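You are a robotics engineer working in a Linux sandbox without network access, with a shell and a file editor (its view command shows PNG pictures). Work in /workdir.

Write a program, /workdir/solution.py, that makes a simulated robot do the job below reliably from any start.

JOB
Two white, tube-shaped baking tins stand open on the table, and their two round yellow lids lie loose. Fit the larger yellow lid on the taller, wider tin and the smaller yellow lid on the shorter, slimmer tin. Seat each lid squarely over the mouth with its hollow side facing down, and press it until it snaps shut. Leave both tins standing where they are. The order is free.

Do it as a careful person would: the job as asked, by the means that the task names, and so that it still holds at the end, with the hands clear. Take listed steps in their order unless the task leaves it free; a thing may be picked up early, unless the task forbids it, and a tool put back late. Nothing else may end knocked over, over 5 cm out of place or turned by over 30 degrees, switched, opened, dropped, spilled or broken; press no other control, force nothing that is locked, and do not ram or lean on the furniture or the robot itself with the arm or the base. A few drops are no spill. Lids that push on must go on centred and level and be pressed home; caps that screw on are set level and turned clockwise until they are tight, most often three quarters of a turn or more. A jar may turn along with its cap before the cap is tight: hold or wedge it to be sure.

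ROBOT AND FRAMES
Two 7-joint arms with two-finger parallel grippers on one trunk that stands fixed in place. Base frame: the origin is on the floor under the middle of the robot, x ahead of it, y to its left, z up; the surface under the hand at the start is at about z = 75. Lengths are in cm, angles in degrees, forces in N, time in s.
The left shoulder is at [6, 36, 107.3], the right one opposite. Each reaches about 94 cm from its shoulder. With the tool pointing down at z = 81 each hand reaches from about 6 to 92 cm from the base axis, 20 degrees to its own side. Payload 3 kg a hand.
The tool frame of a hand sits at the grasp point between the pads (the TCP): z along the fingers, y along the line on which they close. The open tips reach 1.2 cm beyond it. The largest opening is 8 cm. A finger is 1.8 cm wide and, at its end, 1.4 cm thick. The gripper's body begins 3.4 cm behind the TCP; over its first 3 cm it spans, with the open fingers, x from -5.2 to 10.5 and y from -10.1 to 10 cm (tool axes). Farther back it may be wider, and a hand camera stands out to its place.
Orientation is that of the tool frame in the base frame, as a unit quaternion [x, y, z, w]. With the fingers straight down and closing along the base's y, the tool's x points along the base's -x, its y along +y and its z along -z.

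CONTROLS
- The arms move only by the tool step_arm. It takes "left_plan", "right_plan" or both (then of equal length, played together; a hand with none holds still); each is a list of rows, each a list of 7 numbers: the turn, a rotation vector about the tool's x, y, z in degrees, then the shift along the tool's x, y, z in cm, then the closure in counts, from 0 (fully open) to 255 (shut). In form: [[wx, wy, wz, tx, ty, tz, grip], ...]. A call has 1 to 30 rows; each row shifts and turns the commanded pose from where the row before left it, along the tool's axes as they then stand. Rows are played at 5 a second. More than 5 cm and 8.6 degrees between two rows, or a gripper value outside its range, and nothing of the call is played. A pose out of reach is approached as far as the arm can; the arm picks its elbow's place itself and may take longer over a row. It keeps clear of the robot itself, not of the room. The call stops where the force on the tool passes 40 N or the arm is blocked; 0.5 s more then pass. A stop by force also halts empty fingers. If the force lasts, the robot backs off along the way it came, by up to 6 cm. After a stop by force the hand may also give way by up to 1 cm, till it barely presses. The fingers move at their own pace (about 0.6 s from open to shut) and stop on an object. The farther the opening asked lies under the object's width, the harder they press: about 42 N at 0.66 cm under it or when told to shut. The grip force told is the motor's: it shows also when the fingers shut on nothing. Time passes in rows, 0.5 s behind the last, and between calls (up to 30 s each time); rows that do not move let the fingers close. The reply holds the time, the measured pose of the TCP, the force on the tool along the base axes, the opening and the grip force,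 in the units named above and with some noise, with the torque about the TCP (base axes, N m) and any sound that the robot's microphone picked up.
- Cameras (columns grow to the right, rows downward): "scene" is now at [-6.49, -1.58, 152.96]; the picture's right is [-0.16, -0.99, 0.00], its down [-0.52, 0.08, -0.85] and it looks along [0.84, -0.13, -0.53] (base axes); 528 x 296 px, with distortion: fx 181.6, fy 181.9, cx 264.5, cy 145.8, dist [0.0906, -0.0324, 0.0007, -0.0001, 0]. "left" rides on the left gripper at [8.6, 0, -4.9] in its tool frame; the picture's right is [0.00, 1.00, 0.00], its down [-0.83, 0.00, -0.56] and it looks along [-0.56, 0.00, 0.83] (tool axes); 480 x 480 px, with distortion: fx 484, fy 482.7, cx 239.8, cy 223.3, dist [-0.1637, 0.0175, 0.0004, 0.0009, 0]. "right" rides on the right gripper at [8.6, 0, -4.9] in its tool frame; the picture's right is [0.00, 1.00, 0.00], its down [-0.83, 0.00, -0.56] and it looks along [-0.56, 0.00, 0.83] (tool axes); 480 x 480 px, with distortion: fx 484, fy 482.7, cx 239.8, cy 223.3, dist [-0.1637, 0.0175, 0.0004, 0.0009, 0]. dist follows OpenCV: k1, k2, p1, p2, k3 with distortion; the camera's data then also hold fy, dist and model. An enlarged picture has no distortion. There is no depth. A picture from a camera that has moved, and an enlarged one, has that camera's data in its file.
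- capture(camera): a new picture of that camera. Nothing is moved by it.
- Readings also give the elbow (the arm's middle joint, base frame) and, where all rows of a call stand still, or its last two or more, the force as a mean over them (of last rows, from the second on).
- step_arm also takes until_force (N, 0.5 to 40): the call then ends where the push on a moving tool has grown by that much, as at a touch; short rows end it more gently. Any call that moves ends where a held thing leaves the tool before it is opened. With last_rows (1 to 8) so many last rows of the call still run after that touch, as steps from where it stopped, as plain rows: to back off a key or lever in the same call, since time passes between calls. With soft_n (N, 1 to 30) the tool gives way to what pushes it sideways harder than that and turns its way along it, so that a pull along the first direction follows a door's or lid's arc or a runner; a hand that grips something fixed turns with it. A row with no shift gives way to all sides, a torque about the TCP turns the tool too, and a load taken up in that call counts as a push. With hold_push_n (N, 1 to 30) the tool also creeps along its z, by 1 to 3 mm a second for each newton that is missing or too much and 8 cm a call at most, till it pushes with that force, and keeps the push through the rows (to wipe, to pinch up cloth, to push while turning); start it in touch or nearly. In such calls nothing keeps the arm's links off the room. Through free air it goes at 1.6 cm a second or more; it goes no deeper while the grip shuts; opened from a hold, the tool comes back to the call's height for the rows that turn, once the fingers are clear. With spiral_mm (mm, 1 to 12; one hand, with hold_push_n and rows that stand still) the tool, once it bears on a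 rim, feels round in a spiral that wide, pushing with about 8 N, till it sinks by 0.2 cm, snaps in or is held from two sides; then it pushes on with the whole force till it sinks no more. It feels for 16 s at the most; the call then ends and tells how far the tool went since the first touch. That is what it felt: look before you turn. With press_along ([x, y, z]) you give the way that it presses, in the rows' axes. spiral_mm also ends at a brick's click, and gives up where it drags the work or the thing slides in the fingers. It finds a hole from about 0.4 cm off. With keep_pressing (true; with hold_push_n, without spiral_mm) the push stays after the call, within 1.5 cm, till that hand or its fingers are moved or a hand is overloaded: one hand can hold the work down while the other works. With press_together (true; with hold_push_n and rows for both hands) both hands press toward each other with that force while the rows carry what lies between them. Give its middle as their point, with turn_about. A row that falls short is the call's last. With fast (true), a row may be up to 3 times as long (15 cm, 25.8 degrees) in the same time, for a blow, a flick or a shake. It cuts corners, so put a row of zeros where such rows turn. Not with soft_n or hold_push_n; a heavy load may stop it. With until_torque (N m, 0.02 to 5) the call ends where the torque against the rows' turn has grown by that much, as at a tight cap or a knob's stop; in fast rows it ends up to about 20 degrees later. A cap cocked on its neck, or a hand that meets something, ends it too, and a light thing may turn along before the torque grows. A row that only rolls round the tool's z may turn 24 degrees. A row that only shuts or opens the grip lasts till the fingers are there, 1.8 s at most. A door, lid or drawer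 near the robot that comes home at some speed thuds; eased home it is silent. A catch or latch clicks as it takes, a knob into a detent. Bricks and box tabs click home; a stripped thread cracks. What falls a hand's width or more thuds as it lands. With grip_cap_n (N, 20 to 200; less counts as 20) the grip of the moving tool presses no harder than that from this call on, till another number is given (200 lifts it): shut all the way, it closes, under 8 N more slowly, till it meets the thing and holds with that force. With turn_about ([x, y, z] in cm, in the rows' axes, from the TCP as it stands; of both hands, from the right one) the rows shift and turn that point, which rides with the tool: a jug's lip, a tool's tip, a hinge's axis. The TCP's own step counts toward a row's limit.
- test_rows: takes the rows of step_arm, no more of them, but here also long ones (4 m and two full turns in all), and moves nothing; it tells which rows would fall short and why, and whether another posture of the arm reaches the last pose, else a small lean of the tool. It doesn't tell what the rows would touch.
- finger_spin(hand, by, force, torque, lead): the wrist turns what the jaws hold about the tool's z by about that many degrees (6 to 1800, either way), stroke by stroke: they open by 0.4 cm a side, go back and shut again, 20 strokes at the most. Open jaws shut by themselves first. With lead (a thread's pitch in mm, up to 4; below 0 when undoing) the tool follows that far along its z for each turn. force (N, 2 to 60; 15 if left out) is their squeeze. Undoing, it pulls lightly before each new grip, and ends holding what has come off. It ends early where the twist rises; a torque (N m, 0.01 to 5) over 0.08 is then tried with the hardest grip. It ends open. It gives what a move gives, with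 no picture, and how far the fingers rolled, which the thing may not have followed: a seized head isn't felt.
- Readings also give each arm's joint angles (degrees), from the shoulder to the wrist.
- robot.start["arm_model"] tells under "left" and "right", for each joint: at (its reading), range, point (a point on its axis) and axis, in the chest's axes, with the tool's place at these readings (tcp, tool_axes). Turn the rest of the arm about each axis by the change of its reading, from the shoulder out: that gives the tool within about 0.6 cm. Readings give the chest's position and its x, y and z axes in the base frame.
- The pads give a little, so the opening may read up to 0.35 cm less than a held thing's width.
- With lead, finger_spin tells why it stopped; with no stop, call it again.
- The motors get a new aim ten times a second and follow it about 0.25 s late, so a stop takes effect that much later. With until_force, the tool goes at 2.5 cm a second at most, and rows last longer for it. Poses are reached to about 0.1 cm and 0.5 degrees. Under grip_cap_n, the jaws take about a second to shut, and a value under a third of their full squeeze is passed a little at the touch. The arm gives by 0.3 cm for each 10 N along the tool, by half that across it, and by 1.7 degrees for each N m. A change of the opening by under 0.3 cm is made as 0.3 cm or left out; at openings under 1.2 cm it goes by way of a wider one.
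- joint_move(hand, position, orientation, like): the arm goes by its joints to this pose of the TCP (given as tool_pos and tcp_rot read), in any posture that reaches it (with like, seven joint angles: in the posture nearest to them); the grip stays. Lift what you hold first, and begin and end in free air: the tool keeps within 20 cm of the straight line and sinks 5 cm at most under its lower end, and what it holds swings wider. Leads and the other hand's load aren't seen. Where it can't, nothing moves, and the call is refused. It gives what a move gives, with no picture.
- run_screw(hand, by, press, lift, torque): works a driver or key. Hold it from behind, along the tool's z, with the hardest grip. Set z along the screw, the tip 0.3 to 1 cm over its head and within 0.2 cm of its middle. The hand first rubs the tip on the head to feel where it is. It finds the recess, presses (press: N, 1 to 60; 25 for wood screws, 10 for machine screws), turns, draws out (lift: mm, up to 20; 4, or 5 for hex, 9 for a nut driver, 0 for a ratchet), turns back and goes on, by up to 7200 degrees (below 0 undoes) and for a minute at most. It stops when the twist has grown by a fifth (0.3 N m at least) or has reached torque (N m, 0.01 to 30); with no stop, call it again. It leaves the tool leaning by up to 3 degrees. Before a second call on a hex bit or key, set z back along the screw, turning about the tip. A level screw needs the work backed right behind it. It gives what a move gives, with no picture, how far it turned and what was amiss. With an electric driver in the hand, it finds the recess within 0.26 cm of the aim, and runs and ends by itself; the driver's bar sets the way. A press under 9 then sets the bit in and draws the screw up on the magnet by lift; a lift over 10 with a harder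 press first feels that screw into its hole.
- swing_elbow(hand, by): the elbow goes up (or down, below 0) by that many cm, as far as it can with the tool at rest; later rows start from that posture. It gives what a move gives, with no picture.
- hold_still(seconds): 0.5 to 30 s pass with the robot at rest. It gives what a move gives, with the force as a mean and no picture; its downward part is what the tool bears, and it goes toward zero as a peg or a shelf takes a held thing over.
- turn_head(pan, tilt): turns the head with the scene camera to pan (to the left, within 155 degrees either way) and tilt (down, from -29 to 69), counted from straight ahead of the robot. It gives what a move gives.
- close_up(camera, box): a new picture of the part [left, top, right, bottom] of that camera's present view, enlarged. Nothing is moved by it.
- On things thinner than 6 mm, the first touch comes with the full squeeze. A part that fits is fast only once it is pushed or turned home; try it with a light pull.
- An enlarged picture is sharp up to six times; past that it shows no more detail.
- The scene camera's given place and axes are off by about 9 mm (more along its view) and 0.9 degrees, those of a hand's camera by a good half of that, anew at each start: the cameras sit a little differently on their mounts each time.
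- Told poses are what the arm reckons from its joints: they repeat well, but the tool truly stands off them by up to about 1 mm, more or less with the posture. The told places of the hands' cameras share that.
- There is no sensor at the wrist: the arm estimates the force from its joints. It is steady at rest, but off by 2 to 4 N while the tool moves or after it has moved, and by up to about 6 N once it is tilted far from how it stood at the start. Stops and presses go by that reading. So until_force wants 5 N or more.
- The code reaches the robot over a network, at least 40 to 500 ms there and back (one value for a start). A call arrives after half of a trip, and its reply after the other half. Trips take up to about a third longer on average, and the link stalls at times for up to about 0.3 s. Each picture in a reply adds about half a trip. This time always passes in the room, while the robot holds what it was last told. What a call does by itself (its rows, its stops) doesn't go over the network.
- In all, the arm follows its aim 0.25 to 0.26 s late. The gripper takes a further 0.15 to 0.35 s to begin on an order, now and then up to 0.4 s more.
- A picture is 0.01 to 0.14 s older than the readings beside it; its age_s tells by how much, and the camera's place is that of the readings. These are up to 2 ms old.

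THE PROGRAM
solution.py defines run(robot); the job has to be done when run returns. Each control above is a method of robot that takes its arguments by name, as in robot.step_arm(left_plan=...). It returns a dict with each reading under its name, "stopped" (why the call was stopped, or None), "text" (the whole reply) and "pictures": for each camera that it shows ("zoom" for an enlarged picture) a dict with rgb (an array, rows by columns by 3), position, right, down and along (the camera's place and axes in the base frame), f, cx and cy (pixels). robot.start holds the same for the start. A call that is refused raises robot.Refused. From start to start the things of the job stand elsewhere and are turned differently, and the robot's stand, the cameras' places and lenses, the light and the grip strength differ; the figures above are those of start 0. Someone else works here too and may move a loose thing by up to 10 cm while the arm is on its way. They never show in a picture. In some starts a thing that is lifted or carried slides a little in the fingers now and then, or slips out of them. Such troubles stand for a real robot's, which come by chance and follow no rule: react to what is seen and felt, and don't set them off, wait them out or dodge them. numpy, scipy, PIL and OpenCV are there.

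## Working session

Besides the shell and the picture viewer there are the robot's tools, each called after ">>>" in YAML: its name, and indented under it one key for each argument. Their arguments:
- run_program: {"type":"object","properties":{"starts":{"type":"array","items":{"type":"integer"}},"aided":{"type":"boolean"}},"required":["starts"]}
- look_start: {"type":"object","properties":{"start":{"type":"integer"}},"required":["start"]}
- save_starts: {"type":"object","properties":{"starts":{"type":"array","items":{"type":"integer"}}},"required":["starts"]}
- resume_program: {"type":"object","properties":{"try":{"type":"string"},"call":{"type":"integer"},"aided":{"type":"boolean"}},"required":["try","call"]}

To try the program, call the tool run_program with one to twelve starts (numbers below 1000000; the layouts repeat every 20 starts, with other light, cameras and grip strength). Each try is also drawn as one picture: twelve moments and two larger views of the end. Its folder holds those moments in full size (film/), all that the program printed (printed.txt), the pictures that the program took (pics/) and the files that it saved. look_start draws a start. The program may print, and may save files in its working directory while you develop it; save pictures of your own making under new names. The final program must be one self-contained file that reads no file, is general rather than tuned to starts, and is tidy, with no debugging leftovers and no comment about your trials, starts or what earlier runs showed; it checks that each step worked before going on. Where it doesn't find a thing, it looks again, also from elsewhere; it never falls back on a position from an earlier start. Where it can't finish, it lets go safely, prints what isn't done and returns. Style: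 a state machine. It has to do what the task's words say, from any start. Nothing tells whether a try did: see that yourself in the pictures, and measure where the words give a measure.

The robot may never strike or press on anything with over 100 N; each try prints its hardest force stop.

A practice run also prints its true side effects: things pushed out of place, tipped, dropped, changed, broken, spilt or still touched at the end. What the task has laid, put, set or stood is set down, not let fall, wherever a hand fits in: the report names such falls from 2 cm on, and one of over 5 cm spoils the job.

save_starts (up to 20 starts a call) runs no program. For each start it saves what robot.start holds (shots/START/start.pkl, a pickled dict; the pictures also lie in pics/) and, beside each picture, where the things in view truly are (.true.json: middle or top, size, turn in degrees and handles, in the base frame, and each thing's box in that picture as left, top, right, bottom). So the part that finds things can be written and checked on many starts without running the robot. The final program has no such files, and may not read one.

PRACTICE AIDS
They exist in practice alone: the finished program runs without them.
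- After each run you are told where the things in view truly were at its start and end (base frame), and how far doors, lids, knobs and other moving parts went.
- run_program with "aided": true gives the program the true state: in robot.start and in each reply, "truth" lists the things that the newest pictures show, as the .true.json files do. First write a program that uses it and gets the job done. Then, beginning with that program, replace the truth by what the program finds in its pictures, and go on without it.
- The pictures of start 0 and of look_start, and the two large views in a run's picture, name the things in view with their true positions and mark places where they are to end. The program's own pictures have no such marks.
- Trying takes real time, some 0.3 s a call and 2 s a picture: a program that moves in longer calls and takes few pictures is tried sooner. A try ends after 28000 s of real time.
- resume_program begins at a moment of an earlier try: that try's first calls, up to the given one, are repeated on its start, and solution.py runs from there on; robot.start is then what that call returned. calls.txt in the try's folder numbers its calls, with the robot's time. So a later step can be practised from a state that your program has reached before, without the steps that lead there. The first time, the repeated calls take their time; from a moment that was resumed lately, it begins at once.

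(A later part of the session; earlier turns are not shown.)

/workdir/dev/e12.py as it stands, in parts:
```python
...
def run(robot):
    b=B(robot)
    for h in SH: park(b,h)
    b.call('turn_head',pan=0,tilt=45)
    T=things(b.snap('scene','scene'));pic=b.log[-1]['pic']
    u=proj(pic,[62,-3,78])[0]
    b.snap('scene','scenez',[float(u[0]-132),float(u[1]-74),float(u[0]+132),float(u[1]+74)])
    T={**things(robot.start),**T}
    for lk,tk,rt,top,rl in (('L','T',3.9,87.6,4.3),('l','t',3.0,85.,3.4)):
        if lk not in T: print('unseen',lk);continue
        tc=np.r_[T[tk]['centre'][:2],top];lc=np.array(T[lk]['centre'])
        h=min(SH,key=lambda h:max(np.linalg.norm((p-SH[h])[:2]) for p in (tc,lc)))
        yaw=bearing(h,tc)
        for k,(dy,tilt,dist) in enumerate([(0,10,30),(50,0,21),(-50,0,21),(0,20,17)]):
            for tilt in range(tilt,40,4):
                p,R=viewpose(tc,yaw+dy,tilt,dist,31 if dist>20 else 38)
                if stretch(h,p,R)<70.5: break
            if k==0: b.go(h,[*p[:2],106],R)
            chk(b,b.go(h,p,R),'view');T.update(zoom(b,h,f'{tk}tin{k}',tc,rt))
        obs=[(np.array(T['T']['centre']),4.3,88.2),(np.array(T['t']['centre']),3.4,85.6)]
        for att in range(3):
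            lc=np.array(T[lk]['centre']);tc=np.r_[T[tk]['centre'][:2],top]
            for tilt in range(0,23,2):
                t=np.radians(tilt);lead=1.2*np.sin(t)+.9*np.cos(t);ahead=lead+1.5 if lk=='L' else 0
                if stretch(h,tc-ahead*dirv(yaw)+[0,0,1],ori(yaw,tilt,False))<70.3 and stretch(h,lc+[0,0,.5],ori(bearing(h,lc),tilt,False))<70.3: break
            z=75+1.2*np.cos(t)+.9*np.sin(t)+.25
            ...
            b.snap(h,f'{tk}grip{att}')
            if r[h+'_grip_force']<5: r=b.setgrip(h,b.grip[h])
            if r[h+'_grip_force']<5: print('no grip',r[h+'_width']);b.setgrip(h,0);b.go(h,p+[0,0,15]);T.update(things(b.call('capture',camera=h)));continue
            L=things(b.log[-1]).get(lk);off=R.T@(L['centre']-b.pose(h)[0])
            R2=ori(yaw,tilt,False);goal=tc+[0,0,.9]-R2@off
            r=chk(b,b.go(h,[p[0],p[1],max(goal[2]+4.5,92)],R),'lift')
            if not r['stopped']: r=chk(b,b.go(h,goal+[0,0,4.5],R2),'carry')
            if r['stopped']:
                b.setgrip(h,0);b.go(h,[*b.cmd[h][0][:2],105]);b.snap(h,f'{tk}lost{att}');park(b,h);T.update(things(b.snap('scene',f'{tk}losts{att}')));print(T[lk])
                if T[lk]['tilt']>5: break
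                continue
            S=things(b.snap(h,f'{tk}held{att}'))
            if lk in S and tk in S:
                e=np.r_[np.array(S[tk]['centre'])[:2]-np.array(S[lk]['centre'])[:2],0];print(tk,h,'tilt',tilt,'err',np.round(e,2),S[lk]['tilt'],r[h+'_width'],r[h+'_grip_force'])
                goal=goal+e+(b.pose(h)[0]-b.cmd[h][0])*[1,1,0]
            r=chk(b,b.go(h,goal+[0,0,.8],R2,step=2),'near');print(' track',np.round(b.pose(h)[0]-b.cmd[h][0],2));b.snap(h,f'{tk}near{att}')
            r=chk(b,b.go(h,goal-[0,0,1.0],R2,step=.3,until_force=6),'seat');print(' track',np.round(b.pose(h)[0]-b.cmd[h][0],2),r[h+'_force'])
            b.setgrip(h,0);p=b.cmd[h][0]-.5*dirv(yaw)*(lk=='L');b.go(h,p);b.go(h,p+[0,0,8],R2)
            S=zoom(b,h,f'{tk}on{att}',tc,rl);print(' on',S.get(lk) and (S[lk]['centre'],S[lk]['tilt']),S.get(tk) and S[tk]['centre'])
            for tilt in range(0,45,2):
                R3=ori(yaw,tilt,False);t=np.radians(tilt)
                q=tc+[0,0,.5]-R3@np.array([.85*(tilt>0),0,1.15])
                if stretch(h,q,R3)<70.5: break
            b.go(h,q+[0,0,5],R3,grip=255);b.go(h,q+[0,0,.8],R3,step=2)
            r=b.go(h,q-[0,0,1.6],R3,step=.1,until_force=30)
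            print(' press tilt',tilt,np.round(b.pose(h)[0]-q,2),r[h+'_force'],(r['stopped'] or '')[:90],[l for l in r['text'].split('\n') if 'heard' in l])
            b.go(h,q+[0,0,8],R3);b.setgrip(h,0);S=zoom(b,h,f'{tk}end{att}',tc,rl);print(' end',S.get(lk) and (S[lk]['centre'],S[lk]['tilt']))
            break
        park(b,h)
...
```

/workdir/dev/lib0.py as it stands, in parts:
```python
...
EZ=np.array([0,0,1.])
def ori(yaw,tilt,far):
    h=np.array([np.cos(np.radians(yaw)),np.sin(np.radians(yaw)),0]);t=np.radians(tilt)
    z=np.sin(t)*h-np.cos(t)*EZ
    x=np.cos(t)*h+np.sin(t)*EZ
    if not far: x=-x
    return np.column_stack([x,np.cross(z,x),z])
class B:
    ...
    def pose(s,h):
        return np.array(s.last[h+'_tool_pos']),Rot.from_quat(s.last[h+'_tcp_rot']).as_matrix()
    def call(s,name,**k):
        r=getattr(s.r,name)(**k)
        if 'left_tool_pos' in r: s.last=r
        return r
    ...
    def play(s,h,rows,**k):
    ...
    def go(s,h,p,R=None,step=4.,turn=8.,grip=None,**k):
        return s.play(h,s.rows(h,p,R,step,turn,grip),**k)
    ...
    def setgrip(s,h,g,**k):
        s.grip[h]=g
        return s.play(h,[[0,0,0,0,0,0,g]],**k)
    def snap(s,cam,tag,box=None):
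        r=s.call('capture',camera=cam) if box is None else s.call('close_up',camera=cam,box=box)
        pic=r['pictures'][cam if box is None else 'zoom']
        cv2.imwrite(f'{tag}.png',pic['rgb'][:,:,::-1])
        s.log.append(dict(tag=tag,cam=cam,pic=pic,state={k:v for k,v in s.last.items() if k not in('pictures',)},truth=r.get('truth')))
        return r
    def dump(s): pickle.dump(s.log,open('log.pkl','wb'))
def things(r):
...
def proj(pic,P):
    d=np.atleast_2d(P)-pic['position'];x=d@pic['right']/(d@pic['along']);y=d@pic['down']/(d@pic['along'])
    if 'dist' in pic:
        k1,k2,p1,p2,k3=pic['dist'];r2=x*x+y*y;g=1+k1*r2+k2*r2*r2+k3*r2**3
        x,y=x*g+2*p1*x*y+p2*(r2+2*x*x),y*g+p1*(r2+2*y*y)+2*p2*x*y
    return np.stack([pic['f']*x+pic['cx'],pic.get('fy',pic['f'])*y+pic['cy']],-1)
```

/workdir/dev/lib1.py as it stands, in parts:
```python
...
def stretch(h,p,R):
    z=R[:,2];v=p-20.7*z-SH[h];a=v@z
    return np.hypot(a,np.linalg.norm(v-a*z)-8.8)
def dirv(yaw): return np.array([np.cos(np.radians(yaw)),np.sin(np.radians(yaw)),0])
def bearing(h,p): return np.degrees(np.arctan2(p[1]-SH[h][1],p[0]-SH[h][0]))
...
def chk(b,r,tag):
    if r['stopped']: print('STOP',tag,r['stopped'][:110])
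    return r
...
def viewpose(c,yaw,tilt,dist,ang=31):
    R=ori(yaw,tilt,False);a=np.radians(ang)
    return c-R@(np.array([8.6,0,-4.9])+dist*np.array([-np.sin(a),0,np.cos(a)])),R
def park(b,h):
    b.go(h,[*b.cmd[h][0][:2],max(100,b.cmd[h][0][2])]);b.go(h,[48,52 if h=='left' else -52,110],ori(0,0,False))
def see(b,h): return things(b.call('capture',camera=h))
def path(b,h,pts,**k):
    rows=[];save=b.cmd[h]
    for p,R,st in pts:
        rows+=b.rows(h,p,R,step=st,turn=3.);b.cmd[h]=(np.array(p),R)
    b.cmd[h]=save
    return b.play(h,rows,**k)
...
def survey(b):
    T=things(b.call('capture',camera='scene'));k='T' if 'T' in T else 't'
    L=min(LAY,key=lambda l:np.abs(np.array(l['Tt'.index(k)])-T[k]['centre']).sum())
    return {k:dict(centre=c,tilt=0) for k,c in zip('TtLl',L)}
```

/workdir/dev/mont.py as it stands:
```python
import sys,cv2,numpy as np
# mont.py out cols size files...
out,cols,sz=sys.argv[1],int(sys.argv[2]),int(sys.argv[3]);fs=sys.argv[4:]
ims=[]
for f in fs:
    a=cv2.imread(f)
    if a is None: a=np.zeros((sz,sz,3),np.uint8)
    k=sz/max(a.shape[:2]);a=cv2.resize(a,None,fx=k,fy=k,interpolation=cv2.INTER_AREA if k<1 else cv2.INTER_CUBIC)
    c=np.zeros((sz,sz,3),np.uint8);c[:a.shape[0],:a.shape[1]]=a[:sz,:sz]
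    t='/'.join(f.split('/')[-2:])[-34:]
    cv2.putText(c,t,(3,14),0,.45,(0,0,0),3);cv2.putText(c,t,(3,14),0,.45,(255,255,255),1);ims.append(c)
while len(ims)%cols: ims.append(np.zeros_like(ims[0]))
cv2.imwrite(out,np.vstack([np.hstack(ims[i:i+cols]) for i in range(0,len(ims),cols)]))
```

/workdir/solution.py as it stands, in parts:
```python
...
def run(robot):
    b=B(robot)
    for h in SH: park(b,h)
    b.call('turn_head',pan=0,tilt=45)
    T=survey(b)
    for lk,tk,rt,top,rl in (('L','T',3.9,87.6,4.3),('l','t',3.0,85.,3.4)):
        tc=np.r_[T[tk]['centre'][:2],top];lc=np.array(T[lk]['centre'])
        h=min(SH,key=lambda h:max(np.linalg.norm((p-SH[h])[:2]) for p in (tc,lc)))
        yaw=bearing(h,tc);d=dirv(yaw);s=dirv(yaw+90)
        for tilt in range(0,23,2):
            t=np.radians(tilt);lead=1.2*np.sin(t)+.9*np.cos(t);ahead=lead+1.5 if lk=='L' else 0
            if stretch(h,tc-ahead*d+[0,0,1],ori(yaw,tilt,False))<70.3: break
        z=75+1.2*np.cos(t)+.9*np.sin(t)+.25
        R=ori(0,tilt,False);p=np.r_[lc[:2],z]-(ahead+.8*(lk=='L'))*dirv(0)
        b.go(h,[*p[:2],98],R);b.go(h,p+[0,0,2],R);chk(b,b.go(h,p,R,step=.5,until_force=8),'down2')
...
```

View /tmp/m.png

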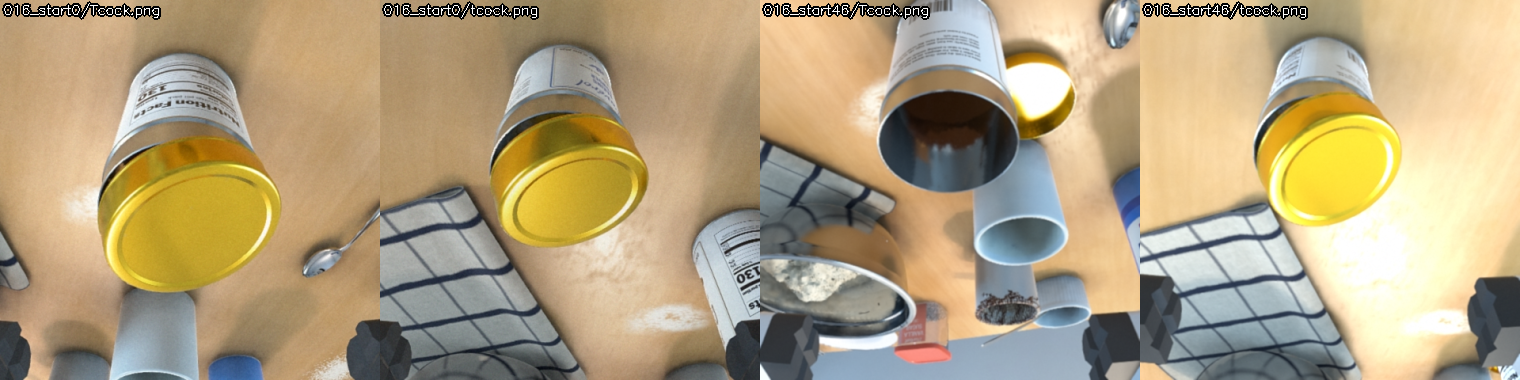

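```bash
cd /workdir/dev; cat > e14.py <<'E'
def run(robot):
    b=B(robot);h='right'
    S=see(b,h);print({k:(v['centre'],v['tilt']) for k,v in S.items()})
    lk,tk,rl,top=('l','t',3.4,85.) if 'l' in S and S['l']['centre'][2]>80 else ('L','T',4.3,87.6)
    for it,(over,rise) in enumerate([(.25,0),(.25,1.2),(.4,1.5)]):
        tc=np.r_[S[tk]['centre'][:2],top];lc=np.array(S[lk]['centre']);a=np.radians(S[lk]['tilt'])
        u=(lc-tc)*[1,1,0];u/=np.linalg.norm(u)
        n=np.sin(a)*u+np.cos(a)*EZ;e=np.cos(a)*u-np.sin(a)*EZ
        C=lc+rl*e+.6*n
        uy=np.degrees(np.arctan2(u[1],u[0]));yaw=bearing(h,tc);yaw=yaw+(uy-yaw+45)%90-45
        half=.9 if abs(dirv(yaw)@u)>.7 else 1.4
        for tilt in range(0,40,2):
            R=ori(yaw,tilt,False)
            if stretch(h,C+u*2.5,R)<70.8: break
        p=C+u*(half+.6);p[2]=C[2]-1.3+1.2
        b.go(h,[*p[:2],top+6],R,grip=255);chk(b,b.go(h,p,R,step=.5,until_force=8),'down')
        q=tc+u*(rl+half-over);q[2]=p[2]+rise
        r=chk(b,path(b,h,[(p-u*.7,R,.3),(q,R,.15)],until_force=8),'nudge')
        b.go(h,q+u*1.,R,step=.3);b.go(h,[*q[:2],top+6],R,grip=0)
        b.go(h,*viewpose(tc,bearing(h,tc),10,22));S=see(b,h)
        print('tilt',tilt,'half',half,over,rise,{k:(v['centre'],v['tilt']) for k,v in S.items()})
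        if S[lk]['tilt']<4: break
E
cat lib0.py lib1.py e14.py > ../solution.py
```

```text
(no output)
```

>>> resume_program:
  try: "016_start0"
  call: 65
  aided: true

```text
start 0: the program ran to its end; ended at 94 s after 8 calls; force stops 0; side effects: none; picture: runs/017_start0/film.png
truly, at the start (base frame, cm): cocoa tin middle [78.7, -5.6, 81.3], turned 48.0 degrees; empty baking powder tin middle [68.4, -22.2, 80.0], turned -119.0 degrees; lid middle [65.0, 16.0, 75.9], turned -90.0 degrees; lid middle [63.0, -12.0, 75.9], turned -90.0 degrees; lid middle [87.0, 27.0, 85.3], turned -80.0 degrees; choc spread jar middle [87.0, 27.0, 80.5], turned -80.0 degrees; teaspoon middle [85.0, 15.0, 75.7], turned -15.0 degrees
truly, at the end (base frame, cm): cocoa tin middle [80.0, -5.0, 81.3], turned 47.0 degrees; empty baking powder tin middle [68.4, -22.2, 80.0], turned -119.0 degrees; lid middle [80.0, -5.0, 87.1], turned -67.0 degrees; lid middle [63.0, -12.0, 75.9], turned -90.0 degrees; teaspoon middle [85.0, 15.0, 75.7], turned -15.0 degrees; mug middle [103.9, 1.3, 79.8], turned -20.0 degrees; lid middle [87.0, 27.0, 85.3], turned -80.0 degrees; choc spread jar middle [87.0, 27.0, 80.5], turned -80.0 degrees; checked tea towel middle [97.9, -30.7, 75.2], its own corners [[92.0, -49.5, 75.1], [91.9, -49.4, 75.3], [117.4, -33.5, 75.3], [117.4, -33.6, 75.1]], 51% lying open; steel mixing bowl middle [107.6, -23.5, 80.2], turned -90.0 degrees; salt drum lid middle [111.5, 15.5, 92.8], turned -65.0 degrees
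{'T': ([80.0, -4.6, 81.3], 0), 't': ([68.4, -22.2, 80.0], 0), 'L': ([80.0, -4.1, 88.0], 17), 'l': ([63.0, -12.0, 75.9], 0)}
tilt 14 half 1.4 0.25 0 {'T': ([80.0, -5.0, 81.3], 0), 't': ([68.4, -22.2, 80.0], 0), 'L': ([80.0, -5.0, 87.1], 0), 'l': ([63.0, -12.0, 75.9], 0)}
```

>>> resume_program:
  try: "016_start46"
  call: 93
  aided: true

```text
start 46: the program ran to its end; ended at 132 s after 15 calls; force stops 0; side effects: none; picture: runs/018_start46/film.png
truly, at the start (base frame, cm): cocoa tin middle [86.7, 5.7, 81.3], turned 149.0 degrees; empty baking powder tin middle [66.6, -21.2, 80.0], turned 109.0 degrees; lid middle [65.0, 21.0, 75.9], turned -90.0 degrees; lid middle [63.0, -7.0, 75.9], turned -90.0 degrees; lid middle [87.0, 32.0, 85.3], turned -80.0 degrees; choc spread jar middle [87.0, 32.0, 80.5], turned -80.0 degrees; teaspoon middle [85.0, 20.0, 75.7], turned -15.0 degrees
truly, at the end (base frame, cm): cocoa tin middle [87.0, 5.8, 81.3], turned 149.0 degrees; empty baking powder tin middle [67.5, -21.4, 80.0], turned 106.0 degrees; lid middle [67.5, -21.4, 84.6], turned -76.0 degrees; checked tea towel middle [97.9, -25.7, 75.2], its own corners [[92.0, -44.5, 75.1], [91.9, -44.4, 75.3], [117.4, -28.5, 75.3], [117.4, -28.6, 75.1]], 51% lying open
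truly, parts that move: kitchen scale tare button slides from 0 (shut) to 2 (open) mm: -0 at the start, -0 to -0 on the way, -0 at the end
{'T': ([87.0, 5.8, 81.3], 0), 't': ([67.5, -20.7, 80.0], 0), 'l': ([67.5, -20.1, 85.4], 23)}
tilt 0 half 1.4 0.25 0 {'T': ([87.0, 5.8, 81.3], 0), 't': ([67.5, -21.3, 80.0], 0), 'l': ([67.5, -20.9, 85.4], 21)}
tilt 0 half 1.4 0.25 1.2 {'T': ([87.0, 5.8, 81.3], 0), 't': ([67.5, -21.4, 80.0], 0), 'l': ([67.5, -21.4, 84.6], 0)}
```

```bash
cd /workdir/dev; cat > e15.py <<'E'
def run(robot):
    b=B(robot);rng=np.random.default_rng(1);out=[]
    park(b,'right');h='left'
    for i in range(16):
        tc=np.array([rng.uniform(55,82),rng.uniform(0,25),97.]);yaw=bearing(h,tc)
        for tilt in range(0,30,2):
            R=ori(yaw,tilt,False)
            if stretch(h,tc,R)<70.3: break
        b.go(h,tc+[-10,10,4],R);b.go(h,tc+[0,0,4],R)
        e=lambda t:b.pose(h)[0]-t
        ang=lambda:np.degrees(Rot.from_matrix(b.pose(h)[1]@R.T).magnitude())
        e0=e(tc+[0,0,4]);a0=ang()
        b.go(h,tc+[0,0,.5],R,step=2);e1=e(tc+[0,0,.5])
        if i%2:
            b.go(h,tc+[0,0,.5]-e1,R);e2=e(tc+[0,0,.5]);c=-e1
        else:
            b.play(h,[[0,0,0,0,0,0,0]]*2);e2=e(tc+[0,0,.5]);c=-e2
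        b.go(h,tc-[0,0,.1]+c,R,step=.3,until_force=5);e3=e(tc-[0,0,.1])
        print(i%2,tilt,*[(np.round(x*100)).astype(int) for x in(e0,e1,e2,e3)],'%.2f %.2f'%(a0,ang()),b.last[h+'_force'],bool(b.last['stopped']))
E
cat lib0.py lib1.py e15.py > ../solution.py
```

```text
(no output)
```

>>> run_program:
  starts: [40]
  aided: true

```text
start 40: the program ran to its end; ended at 110 s after 82 calls; force stops 0; side effects: none; picture: runs/019_start40/film.png
truly, at the start (base frame, cm): cocoa tin middle [78.7, -5.6, 81.3], turned 48.0 degrees; empty baking powder tin middle [68.4, -22.2, 80.0], turned -119.0 degrees; lid middle [65.0, 16.0, 75.9], turned -90.0 degrees; lid middle [63.0, -12.0, 75.9], turned -90.0 degrees; lid middle [87.0, 27.0, 85.3], turned -80.0 degrees
truly, at the end (base frame, cm): cocoa tin middle [78.7, -5.6, 81.3], turned 48.0 degrees; empty baking powder tin middle [68.4, -22.2, 80.0], turned -119.0 degrees; lid middle [65.0, 16.0, 75.9], turned -90.0 degrees; lid middle [63.0, -12.0, 75.9], turned -90.0 degrees; teaspoon middle [85.0, 15.0, 75.7], turned -15.0 degrees; lid middle [87.0, 27.0, 85.3], turned -80.0 degrees; choc spread jar middle [87.0, 27.0, 80.5], turned -80.0 degrees; mug middle [103.9, 1.3, 79.8], turned -20.0 degrees
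truly, parts that move: kitchen scale tare button slides from 0 (shut) to 2 (open) mm: -0 at the start, -0 to -0 on the way, -0 at the end; dial turns from 0 (shut) to 355 (open) degrees: 0 at the start, 0 to 0 on the way, 0 at the end
0 0 [ -4 -10   4] [ 0 -4  1] [-1 -4  1] [ 0 -2  6] 0.42 0.28 [0.5, -1.0, 0.5] False
1 0 [  0 -10  -4] [ 3 -6 -2] [0 5 0] [-5  3  2] 0.35 0.18 [0.3, -1.8, 0.7] False
0 0 [-1 -6 -1] [-1  0  5] [-1  0  1] [ 0 -2 -2] 0.18 0.21 [1.1, -1.9, 0.0] False
1 0 [-5  0 10] [-1  5  1] [-1 -7 -1] [-4 -7 -4] 0.17 0.12 [1.9, 0.1, -0.6] False
0 0 [ 4 -8 -4] [-2 -4  4] [-3 -3  2] [-2  0 -3] 0.16 0.16 [0.6, -2.2, -1.3] False
1 0 [-3 -3  8] [-2  4  3] [-2 -8  0] [-2 -6 -2] 0.24 0.21 [0.4, -1.3, -0.3] False
0 0 [-6 -5  6] [-1 -4  8] [-1 -4  3] [0 7 0] 0.33 0.12 [1.2, -0.6, 0.1] False
1 0 [  1 -12  -1] [-2 -6  5] [-2 -5  3] [-3  3 -3] 0.34 0.16 [1.4, -2.0, -0.5] False
0 0 [  0 -11  -1] [-4 -8  6] [-5 -7  6] [ 2  1 -3] 0.26 0.17 [-0.2, -0.9, 0.9] False
1 0 [-8 -4  3] [-3 -4  2] [-3 -3  3] [-2 -4  1] 0.34 0.27 [1.4, -0.7, 0.0] False
0 0 [ 0 -1 10] [1 3 6] [-1 -2  3] [-1 -3  0] 0.16 0.17 [2.1, -1.4, -0.9] False
1 0 [ 5 -2 10] [-4 -3  9] [-2 -4 -3] [-4  8 -3] 0.36 0.26 [-0.1, -1.8, -1.1] False
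0 0 [-8  9  7] [-8  1  5] [-7  2  7] [ 4 -8  3] 0.16 0.16 [0.7, -2.7, -1.1] False
1 0 [-7  7  0] [-7 11  2] [5 1 2] [ 3  1 -1] 0.03 0.03 [0.5, -1.4, 0.8] False
0 0 [  7 -10  10] [0 2 4] [0 1 3] [-2  2 -2] 0.15 0.15 [0.5, -1.4, 0.6] False
1 0 [0 1 7] [-3  6  2] [-1 -4  5] [ 2 -6 -1] 0.27 0.30 [1.4, -1.3, -1.3] False
```

```bash
cd /workdir/dev; tail -8 ../runs/009_start6/calls.txt | tr '\n' ' '; echo; tail -4 ../runs/010_start9/calls.txt| tr '\n' ' '; cat > e16.py <<'E'
def run(robot):
    b=B(robot)
    h='left' if abs(robot.start['left_tool_pos'][1])<34 and robot.start['left_width']<7.9 or robot.start['right_width']>7.9 and robot.start['right_tool_pos'][2]>100 else 'right'
    sg=1 if h=='left' else -1
    b.setgrip(h,0);park(b,'right' if h=='left' else 'left')
    b.go(h,[58,18 if sg>0 else -12,112],ori(0,0,False));S=things(b.snap(h,'f0'));print(h,{k:(v['centre'],v['tilt']) for k,v in S.items()})
    lk=next(k for k in 'Ll' if k in S and S[k]['tilt']>90);rl=4.3 if lk=='L' else 3.4
    spot=np.array([64,30. if sg>0 else -12,75])
    for it in range(2):
        lc=np.array(S[lk]['centre']);yaw=sg*45;t0=22
        b.go(h,*viewpose(lc,yaw,0,24));things(b.snap(h,f'f1{it}'))
        R=ori(yaw,t0,False);t=np.radians(t0);s=dirv(yaw+90*sg)
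        tip=lc+s*(rl-.15);tip[2]=75.55
        p=tip-R@[.85,0,1.15];p[:2]=(tip-R@[0,0,.7])[:2]
        b.go(h,p+[0,0,4],R,grip=185);chk(b,b.go(h,p,R,step=.5,until_force=8),'down')
        r=b.setgrip(h,255,grip_cap_n=40);r=b.setgrip(h,255);S=things(b.snap(h,f'f2{it}'));print('pinch',r[h+'_width'],r[h+'_grip_force'],S.get(lk) and (S[lk]['centre'],S[lk]['tilt']))
        off=R.T@(lc-b.pose(h)[0])
        chk(b,b.go(h,p+[0,0,6],R),'lift')
        yaw=sg*100;R1=ori(yaw,t0,False);R2=ori(yaw,t0-91,False)
        chk(b,b.go(h,spot+[0,0,9]-R1@off,R1),'carry')
        rows=b.rows(h,spot+[0,0,rl+2]-R2@off,R2);print(b.call('test_rows',**{h+'_plan':rows}))
        chk(b,b.go(h,spot+[0,0,rl+2]-R2@off,R2),'turn');S=things(b.snap(h,f'f3{it}'));print('turned',S.get(lk) and (S[lk]['centre'],S[lk]['tilt']),b.last[h+'_joint angles'])
        r=chk(b,b.go(h,spot+[0,0,rl-.15]-R2@off,R2,step=.2,until_force=6),'set');S=see(b,h);print('set',S.get(lk) and (S[lk]['centre'],S[lk]['tilt']),r[h+'_force'])
        b.setgrip(h,195);b.setgrip(h,195);S=see(b,h);print('open',S.get(lk) and (S[lk]['centre'],S[lk]['tilt']))
        b.go(h,b.cmd[h][0]-R2[:,2]*3.5,R2,step=1);b.go(h,b.cmd[h][0]+[0,0,10],R2)
        R3=ori(yaw,0,False);d=dirv(yaw)
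        b.go(h,spot+[0,0,2*rl+6]-3.5*d,R3,grip=255);S=things(b.snap(h,f'f4{it}'));print('stand',S.get(lk) and (S[lk]['centre'],S[lk]['tilt']))
        b.go(h,spot+[0,0,2*rl-.3]-3.5*d,R3,step=2);b.go(h,spot+[0,0,2*rl-.3]+1.5*d,R3,step=.7)
        b.go(h,spot+[0,0,20],ori(yaw,0,False),grip=0);S=things(b.snap(h,f'f5{it}'));print('end',S.get(lk) and (S[lk]['centre'],S[lk]['tilt']))
        if lk not in S or S[lk]['tilt']<10: break
    b.dump()
E
cat lib0.py lib1.py e16.py > ../solution.py
```

```text
14 24.4 s step_arm 15 24.7 s capture 16 25.3 s capture 17 27.1 s step_arm 18 28.4 s step_arm 19 29.5 s step_arm 20 32.4 s step_arm 21 32.8 s capture 
52 69.9 s step_arm 53 71.6 s step_arm 54 73.1 s step_arm 55 74.4 s step_arm 
```

>>> resume_program:
  try: "009_start6"
  call: 15
  aided: true

```text
start 6: the program crashed; ended at 33 s after 5 calls; force stops 0; side effects: none; picture: runs/020_start6/film.png
truly, at the start (base frame, cm): cocoa tin middle [86.7, 5.7, 81.3], turned 149.0 degrees; empty baking powder tin middle [66.6, -21.2, 80.0], turned 109.0 degrees; lid middle [65.0, 21.0, 75.9], turned -90.0 degrees; lid middle [63.0, -7.0, 75.9], turned -90.0 degrees; lid middle [87.0, 32.0, 85.3], turned -80.0 degrees
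truly, at the end (base frame, cm): 
left {}
Traceback (most recent call last):
  File "solution.py", line 134, in run
    lk=next(k for k in 'Ll' if k in S and S[k]['tilt']>90);rl=4.3 if lk=='L' else 3.4
StopIteration
```

>>> resume_program:
  try: "010_start9"
  call: 55
  aided: true

```text
start 9: the program ran to its end; ended at 146 s after 55 calls; force stops 0; side effects: baking powder was pushed out of place; picture: runs/021_start9/film.png
truly, at the start (base frame, cm): cocoa tin middle [82.9, 1.6, 81.3], turned -25.0 degrees; empty baking powder tin middle [56.5, -30.5, 80.0], turned -105.0 degrees; lid middle [65.0, 21.0, 75.9], turned -90.0 degrees; lid middle [63.0, -7.0, 75.9], turned -90.0 degrees; lid middle [87.0, 32.0, 85.3], turned -80.0 degrees; teaspoon middle [85.0, 20.0, 75.7], turned -15.0 degrees; choc spread jar middle [87.0, 32.0, 80.5], turned -80.0 degrees
truly, at the end (base frame, cm): cocoa tin middle [82.9, 1.6, 81.3], turned -25.0 degrees; empty baking powder tin middle [55.8, -35.8, 80.0], turned -106.0 degrees; lid middle [66.6, -13.0, 75.9], turned -56.0 degrees; lid middle [65.0, 21.0, 75.9], turned -90.0 degrees; checked tea towel middle [97.9, -25.7, 75.2], its own corners [[92.0, -44.5, 75.1], [91.9, -44.4, 75.3], [117.4, -28.5, 75.3], [117.4, -28.6, 75.1]], 51% lying open; teaspoon middle [85.0, 20.0, 75.7], turned -15.0 degrees
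]}, {'name': 'checked tea towel', 'centre': [97.9, -25.7, 75.2], 'corners': [[117.4, -28.6, 75.1], [103.8, -7.0, 75.6], [78.4, -22.7, 75.6], [92.0, -44.5, 75.1]], 'top_z': 76.2, 'own_corners': [[92.0, -44.5, 75.1], [91.9, -44.4, 75.3], [117.4, -28.5, 75.3], [117.4, -28.6, 75.1]], 'lies_open': 0.51}, {'name': 'teaspoon', 'centre': [85.0, 20.0, 75.7], 'size': [14.0, 2.9, 1.4], 'yaw': -15.0, 'tilt': 0, 'foot_top_z': [75.0, 76.4], 'handles': [[83.1, 20.5, 75.7]]}], 'pictures': {}}
STOP turn stopped in row 12 (right hand): the arm was blocked; the commanded pose is now the measured one
turned ([64.1, -11.7, 81.0], 97) [22.9, 35.0, -11.5, 119.6, 100.0, 59.8, 29.9]
STOP set stopped in row 2 (right hand): the arm was blocked; the commanded pose is now the measured one
set ([64.2, -11.6, 81.0], 97) [-0.6, 0.5, 1.9]
open ([62.3, -8.0, 75.9], 180)
stand ([62.3, -8.0, 75.9], 180)
end ([62.3, -8.0, 75.9], 180)
pinch 0.41 35.9 ([62.0, -8.0, 75.9], 180)
{'stopped': None, 'text': 'every row is in reach', 'every row is in reach': '', 'truth': [{'name': 'cocoa tin', 'centre': [82.9, 1.6, 81.3], 'size': [7.8, 7.8, 12.6], 'yaw': -25.0, 'tilt': 0, 'foot_top_z': [75.0, 87.6]}, {'name': 'empty baking powder tin', 'centre': [56.0, -33.3, 80.0], 'size': [6.0, 6.0, 10.0], 'yaw': -104.0, 'tilt': 0, 'foot_top_z': [75.0, 85.0]}, {'name': 'lid', 'centre': [63.7, -11.8, 83.8], 'size': [6.8, 6.8, 1.8], 'yaw': -74.0, 'tilt': 179, 'foot_top_z': [82.9, 84.8]}, {'name': 'lid', 'centre': [65.0, 21.0, 75.9], 'size': [8.6, 8.6, 1.8], 'yaw': -90.0, 'tilt': 0, 'foot_top_z': [75.0, 76.8]}, {'name': 'teaspoon', 'centre': [85.0, 20.0, 75.7], 'size': [14.0, 2.9, 1.4], 'yaw': -15.0, 'tilt': 0, 'foot_top_z': [75.0, 76.4], 'handles': [[83.1, 20.5, 75.7]]}, {'name': 'checked tea towel', 'centre': [97.9, -25.7, 75.2], 'corners':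 [[117.4, -28.6, 75.1], [103.8, -7.0, 75.6], [78.4, -22.7, 75.6], [92.0, -44.5, 75.1]], 'top_z': 76.2, 'own_corners': [[92.0, -44.5, 75.1], [91.9, -44.4, 75.3], [117.4, -28.5, 75.3], [117.4, -28.6, 75.1]], 'lies_open': 0.51}], 'pictures': {}}
STOP turn stopped in row 12 (right hand): the arm was blocked; the commanded pose is now the measured one
turned ([63.8, -11.8, 80.8], 94) [25.0, 36.3, -14.5, 120.1, 103.0, 64.5, 28.8]
STOP set stopped in row 4 (right hand): the arm was blocked (hand on something outside); the commanded pose is now the 
set ([64.3, -11.5, 81.3], 93) [-1.7, 1.7, 1.0]
open ([63.4, -11.5, 79.2], 109)
stand ([67.6, -9.2, 85.7], 180)
end ([66.6, -13.0, 75.9], 180)
```

```bash
cd /workdir/runs; ls 021_start9/film; python3 ../dev/mont.py /tmp/m.png 4 380 020_start6/f0.png 021_start9/{f10,f20,f30}.png; head -c 300 021_start9/printed.txt
```

```text
00_0s.png
01_12s.png
02_28s.png
03_38s.png
04_50s.png
05_62s.png
06_79s.png
07_90s.png
08_101s.png
09_113s.png
10_136s.png
11_146s.png
right {'T': ([82.9, 1.6, 81.3], 0), 't': ([56.5, -30.5, 80.0], 0), 'l': ([59.5, -15.9, 75.9], 180)}
pinch 0.4 34.6 ([59.4, -15.9, 75.9], 180)
{'stopped': None, 'text': 'every row is in reach', 'every row is in reach': '', 'truth': [{'name': 'cocoa tin', 'centre': [82.9, 1.6, 81.3], 'size': [7.8, 7.8
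```

View /tmp/m.png

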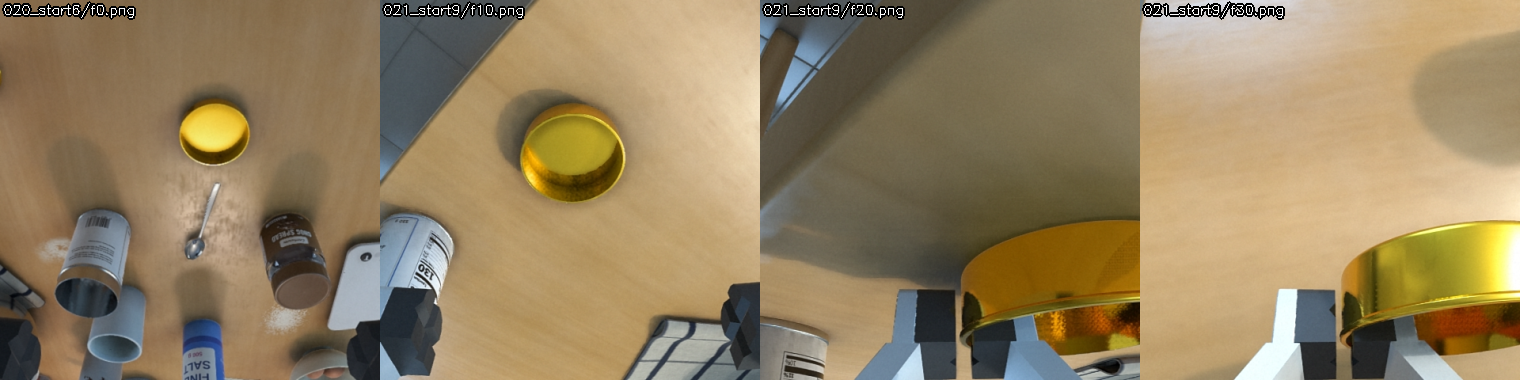

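View /workdir/runs/021_start9/film.png

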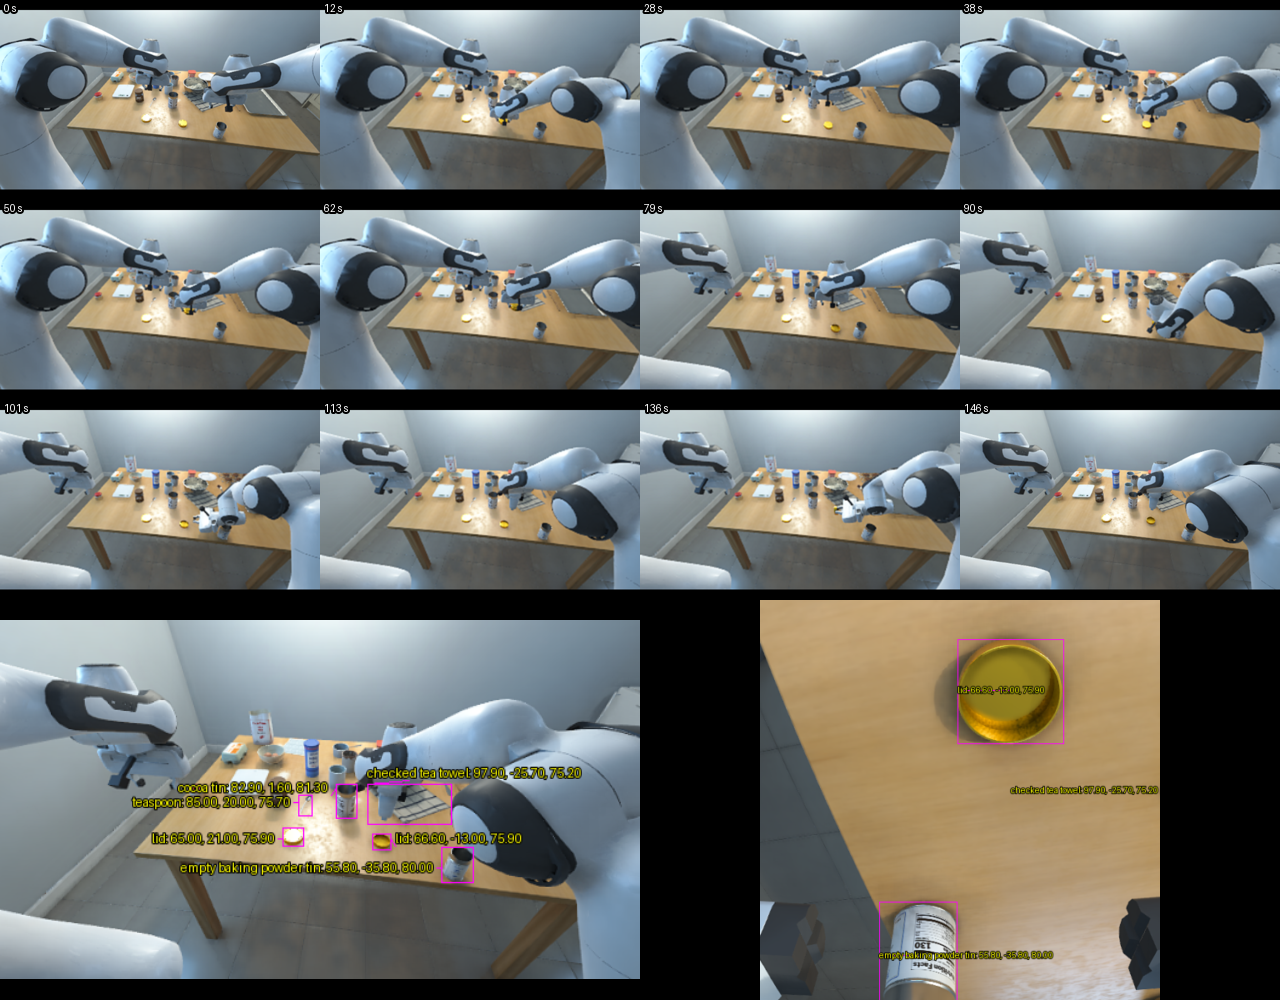

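```bash
cd /workdir/dev; python3 - <<'E'
s=open('e16.py').read()
s=s.replace("rows=b.rows(h,spot+[0,0,rl+2]-R2@off,R2);print(b.call('test_rows',**{h+'_plan':rows}))\n        ","")
s=s.replace("yaw=sg*100;","yaw=100 if sg>0 else -60;").replace("30. if sg>0 else -12","30. if sg>0 else -9")
s=s.replace("b.go(h,[58,18 if sg>0 else -12,112],ori(0,0,False))","b.go(h,[63,18 if sg>0 else -12,104],ori(0,0,False))")
s=s.replace("b.setgrip(h,195);b.setgrip(h,195)","b.setgrip(h,185);b.setgrip(h,185)")
open('e16.py','w').write(s)
E
cat lib0.py lib1.py e16.py > ../solution.py
```

```text
(no output)
```

>>> resume_program:
  try: "009_start6"
  call: 15
  aided: true

```text
start 6: the program crashed; ended at 33 s after 5 calls; force stops 0; side effects: none; picture: runs/022_start6/film.png
truly, at the start (base frame, cm): cocoa tin middle [86.7, 5.7, 81.3], turned 149.0 degrees; empty baking powder tin middle [66.6, -21.2, 80.0], turned 109.0 degrees; lid middle [65.0, 21.0, 75.9], turned -90.0 degrees; lid middle [63.0, -7.0, 75.9], turned -90.0 degrees; lid middle [87.0, 32.0, 85.3], turned -80.0 degrees
truly, at the end (base frame, cm): 
left {}
Traceback (most recent call last):
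  File "solution.py", line 134, in run
    lk=next(k for k in 'Ll' if k in S and S[k]['tilt']>90);rl=4.3 if lk=='L' else 3.4
StopIteration
```

>>> resume_program:
  try: "010_start9"
  call: 55
  aided: true

```text
start 9: the program ran to its end; ended at 111 s after 29 calls; force stops 0; side effects: none; picture: runs/023_start9/film.png
truly, at the start (base frame, cm): cocoa tin middle [82.9, 1.6, 81.3], turned -25.0 degrees; empty baking powder tin middle [56.5, -30.5, 80.0], turned -105.0 degrees; lid middle [65.0, 21.0, 75.9], turned -90.0 degrees; lid middle [63.0, -7.0, 75.9], turned -90.0 degrees; lid middle [87.0, 32.0, 85.3], turned -80.0 degrees; teaspoon middle [85.0, 20.0, 75.7], turned -15.0 degrees; choc spread jar middle [87.0, 32.0, 80.5], turned -80.0 degrees
truly, at the end (base frame, cm): cocoa tin middle [82.9, 1.6, 81.3], turned -25.0 degrees; empty baking powder tin middle [56.5, -30.5, 80.0], turned -105.0 degrees; lid middle [65.6, -11.6, 75.9], turned 40.0 degrees; lid middle [65.0, 21.0, 75.9], turned -90.0 degrees; teaspoon middle [85.0, 20.0, 75.7], turned -15.0 degrees; checked tea towel middle [97.9, -25.7, 75.2], its own corners [[92.0, -44.5, 75.1], [91.9, -44.4, 75.3], [117.4, -28.5, 75.3], [117.4, -28.6, 75.1]], 51% lying open; mug middle [103.9, 6.3, 79.8], turned -20.0 degrees
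right {'T': ([82.9, 1.6, 81.3], 0), 't': ([56.5, -30.5, 80.0], 0), 'l': ([59.5, -15.9, 75.9], 180), 'L': ([65.0, 21.0, 75.9], 0)}
pinch 0.41 34.7 ([59.3, -15.8, 75.9], 179)
turned ([64.0, -8.9, 80.5], 90) [-13.3, 55.9, 25.9, 91.5, 41.6, 74.9, 42.3]
set ([64.0, -8.9, 78.4], 90) [-1.1, 2.1, 5.0]
open ([64.1, -8.9, 78.4], 90)
stand ([64.1, -8.9, 78.4], 90)
end ([65.6, -11.6, 75.9], 0)
```

```bash
cd /workdir/dev; python3 - <<'E'
s=open('e12.py').read()
s=s[s.index('def run'):]
s=s.replace("def run(robot):\n    b=B(robot)","import builtins\nOUT=open('out.txt','w')\ndef print(*a): builtins.print(*a,file=OUT,flush=True)\ndef run(robot):\n    b=B(robot)\n    try: main(robot,b)\n    except Exception as e: print('EXC',repr(e))\n    b.dump()\ndef main(robot,b):")
s=s.replace("T={**things(robot.start),**T}","T=survey(b)\n    for i,(x,y) in enumerate([(70,22),(70,-22)]):\n        v=proj(pic,[x,y,78])[0];b.snap('scene',f'scenez{i}',[float(v[0]-66),float(v[1]-37),float(v[0]+66),float(v[1]+37)])")
s=s.replace("r=chk(b,b.go(h,goal-[0,0,1.0],R2,step=.3,until_force=6),'seat')","r=chk(b,b.go(h,goal-[0,0,.4]-(b.pose(h)[0]-b.cmd[h][0])*[1,1,0],R2,step=.3,until_force=6),'seat')")
s=s.replace("b.go(h,[*b.cmd[h][0][:2],105]);b.snap(h,f'{tk}lost{att}');park(b,h);T.update(things(b.snap('scene',f'{tk}losts{att}')))","b.go(h,[*b.cmd[h][0][:2],105]);T.update(things(b.snap(h,f'{tk}lost{att}')));park(b,h);b.snap('scene',f'{tk}losts{att}',[float(u[0]-132),float(u[1]-74),float(u[0]+132),float(u[1]+74)])")
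s=s.replace("            for tilt in range(0,45,2):\n                R3","            if lk not in S or S[lk]['tilt']>5: break\n            for tilt in range(0,45,2):\n                R3")
s=s.replace("            if k==0: b.go(h,[*p[:2],106],R)","            if k==0: b.go(h,[tc[0]-15,(tc[1]+lc[1])/2,112],ori(0,0,False));b.snap(h,tk+'high');b.go(h,[*p[:2],106],R)")
open('e17.py','w').write(s)
E
cat lib0.py lib1.py e17.py > ../solution.py
```

```text
(no output)
```

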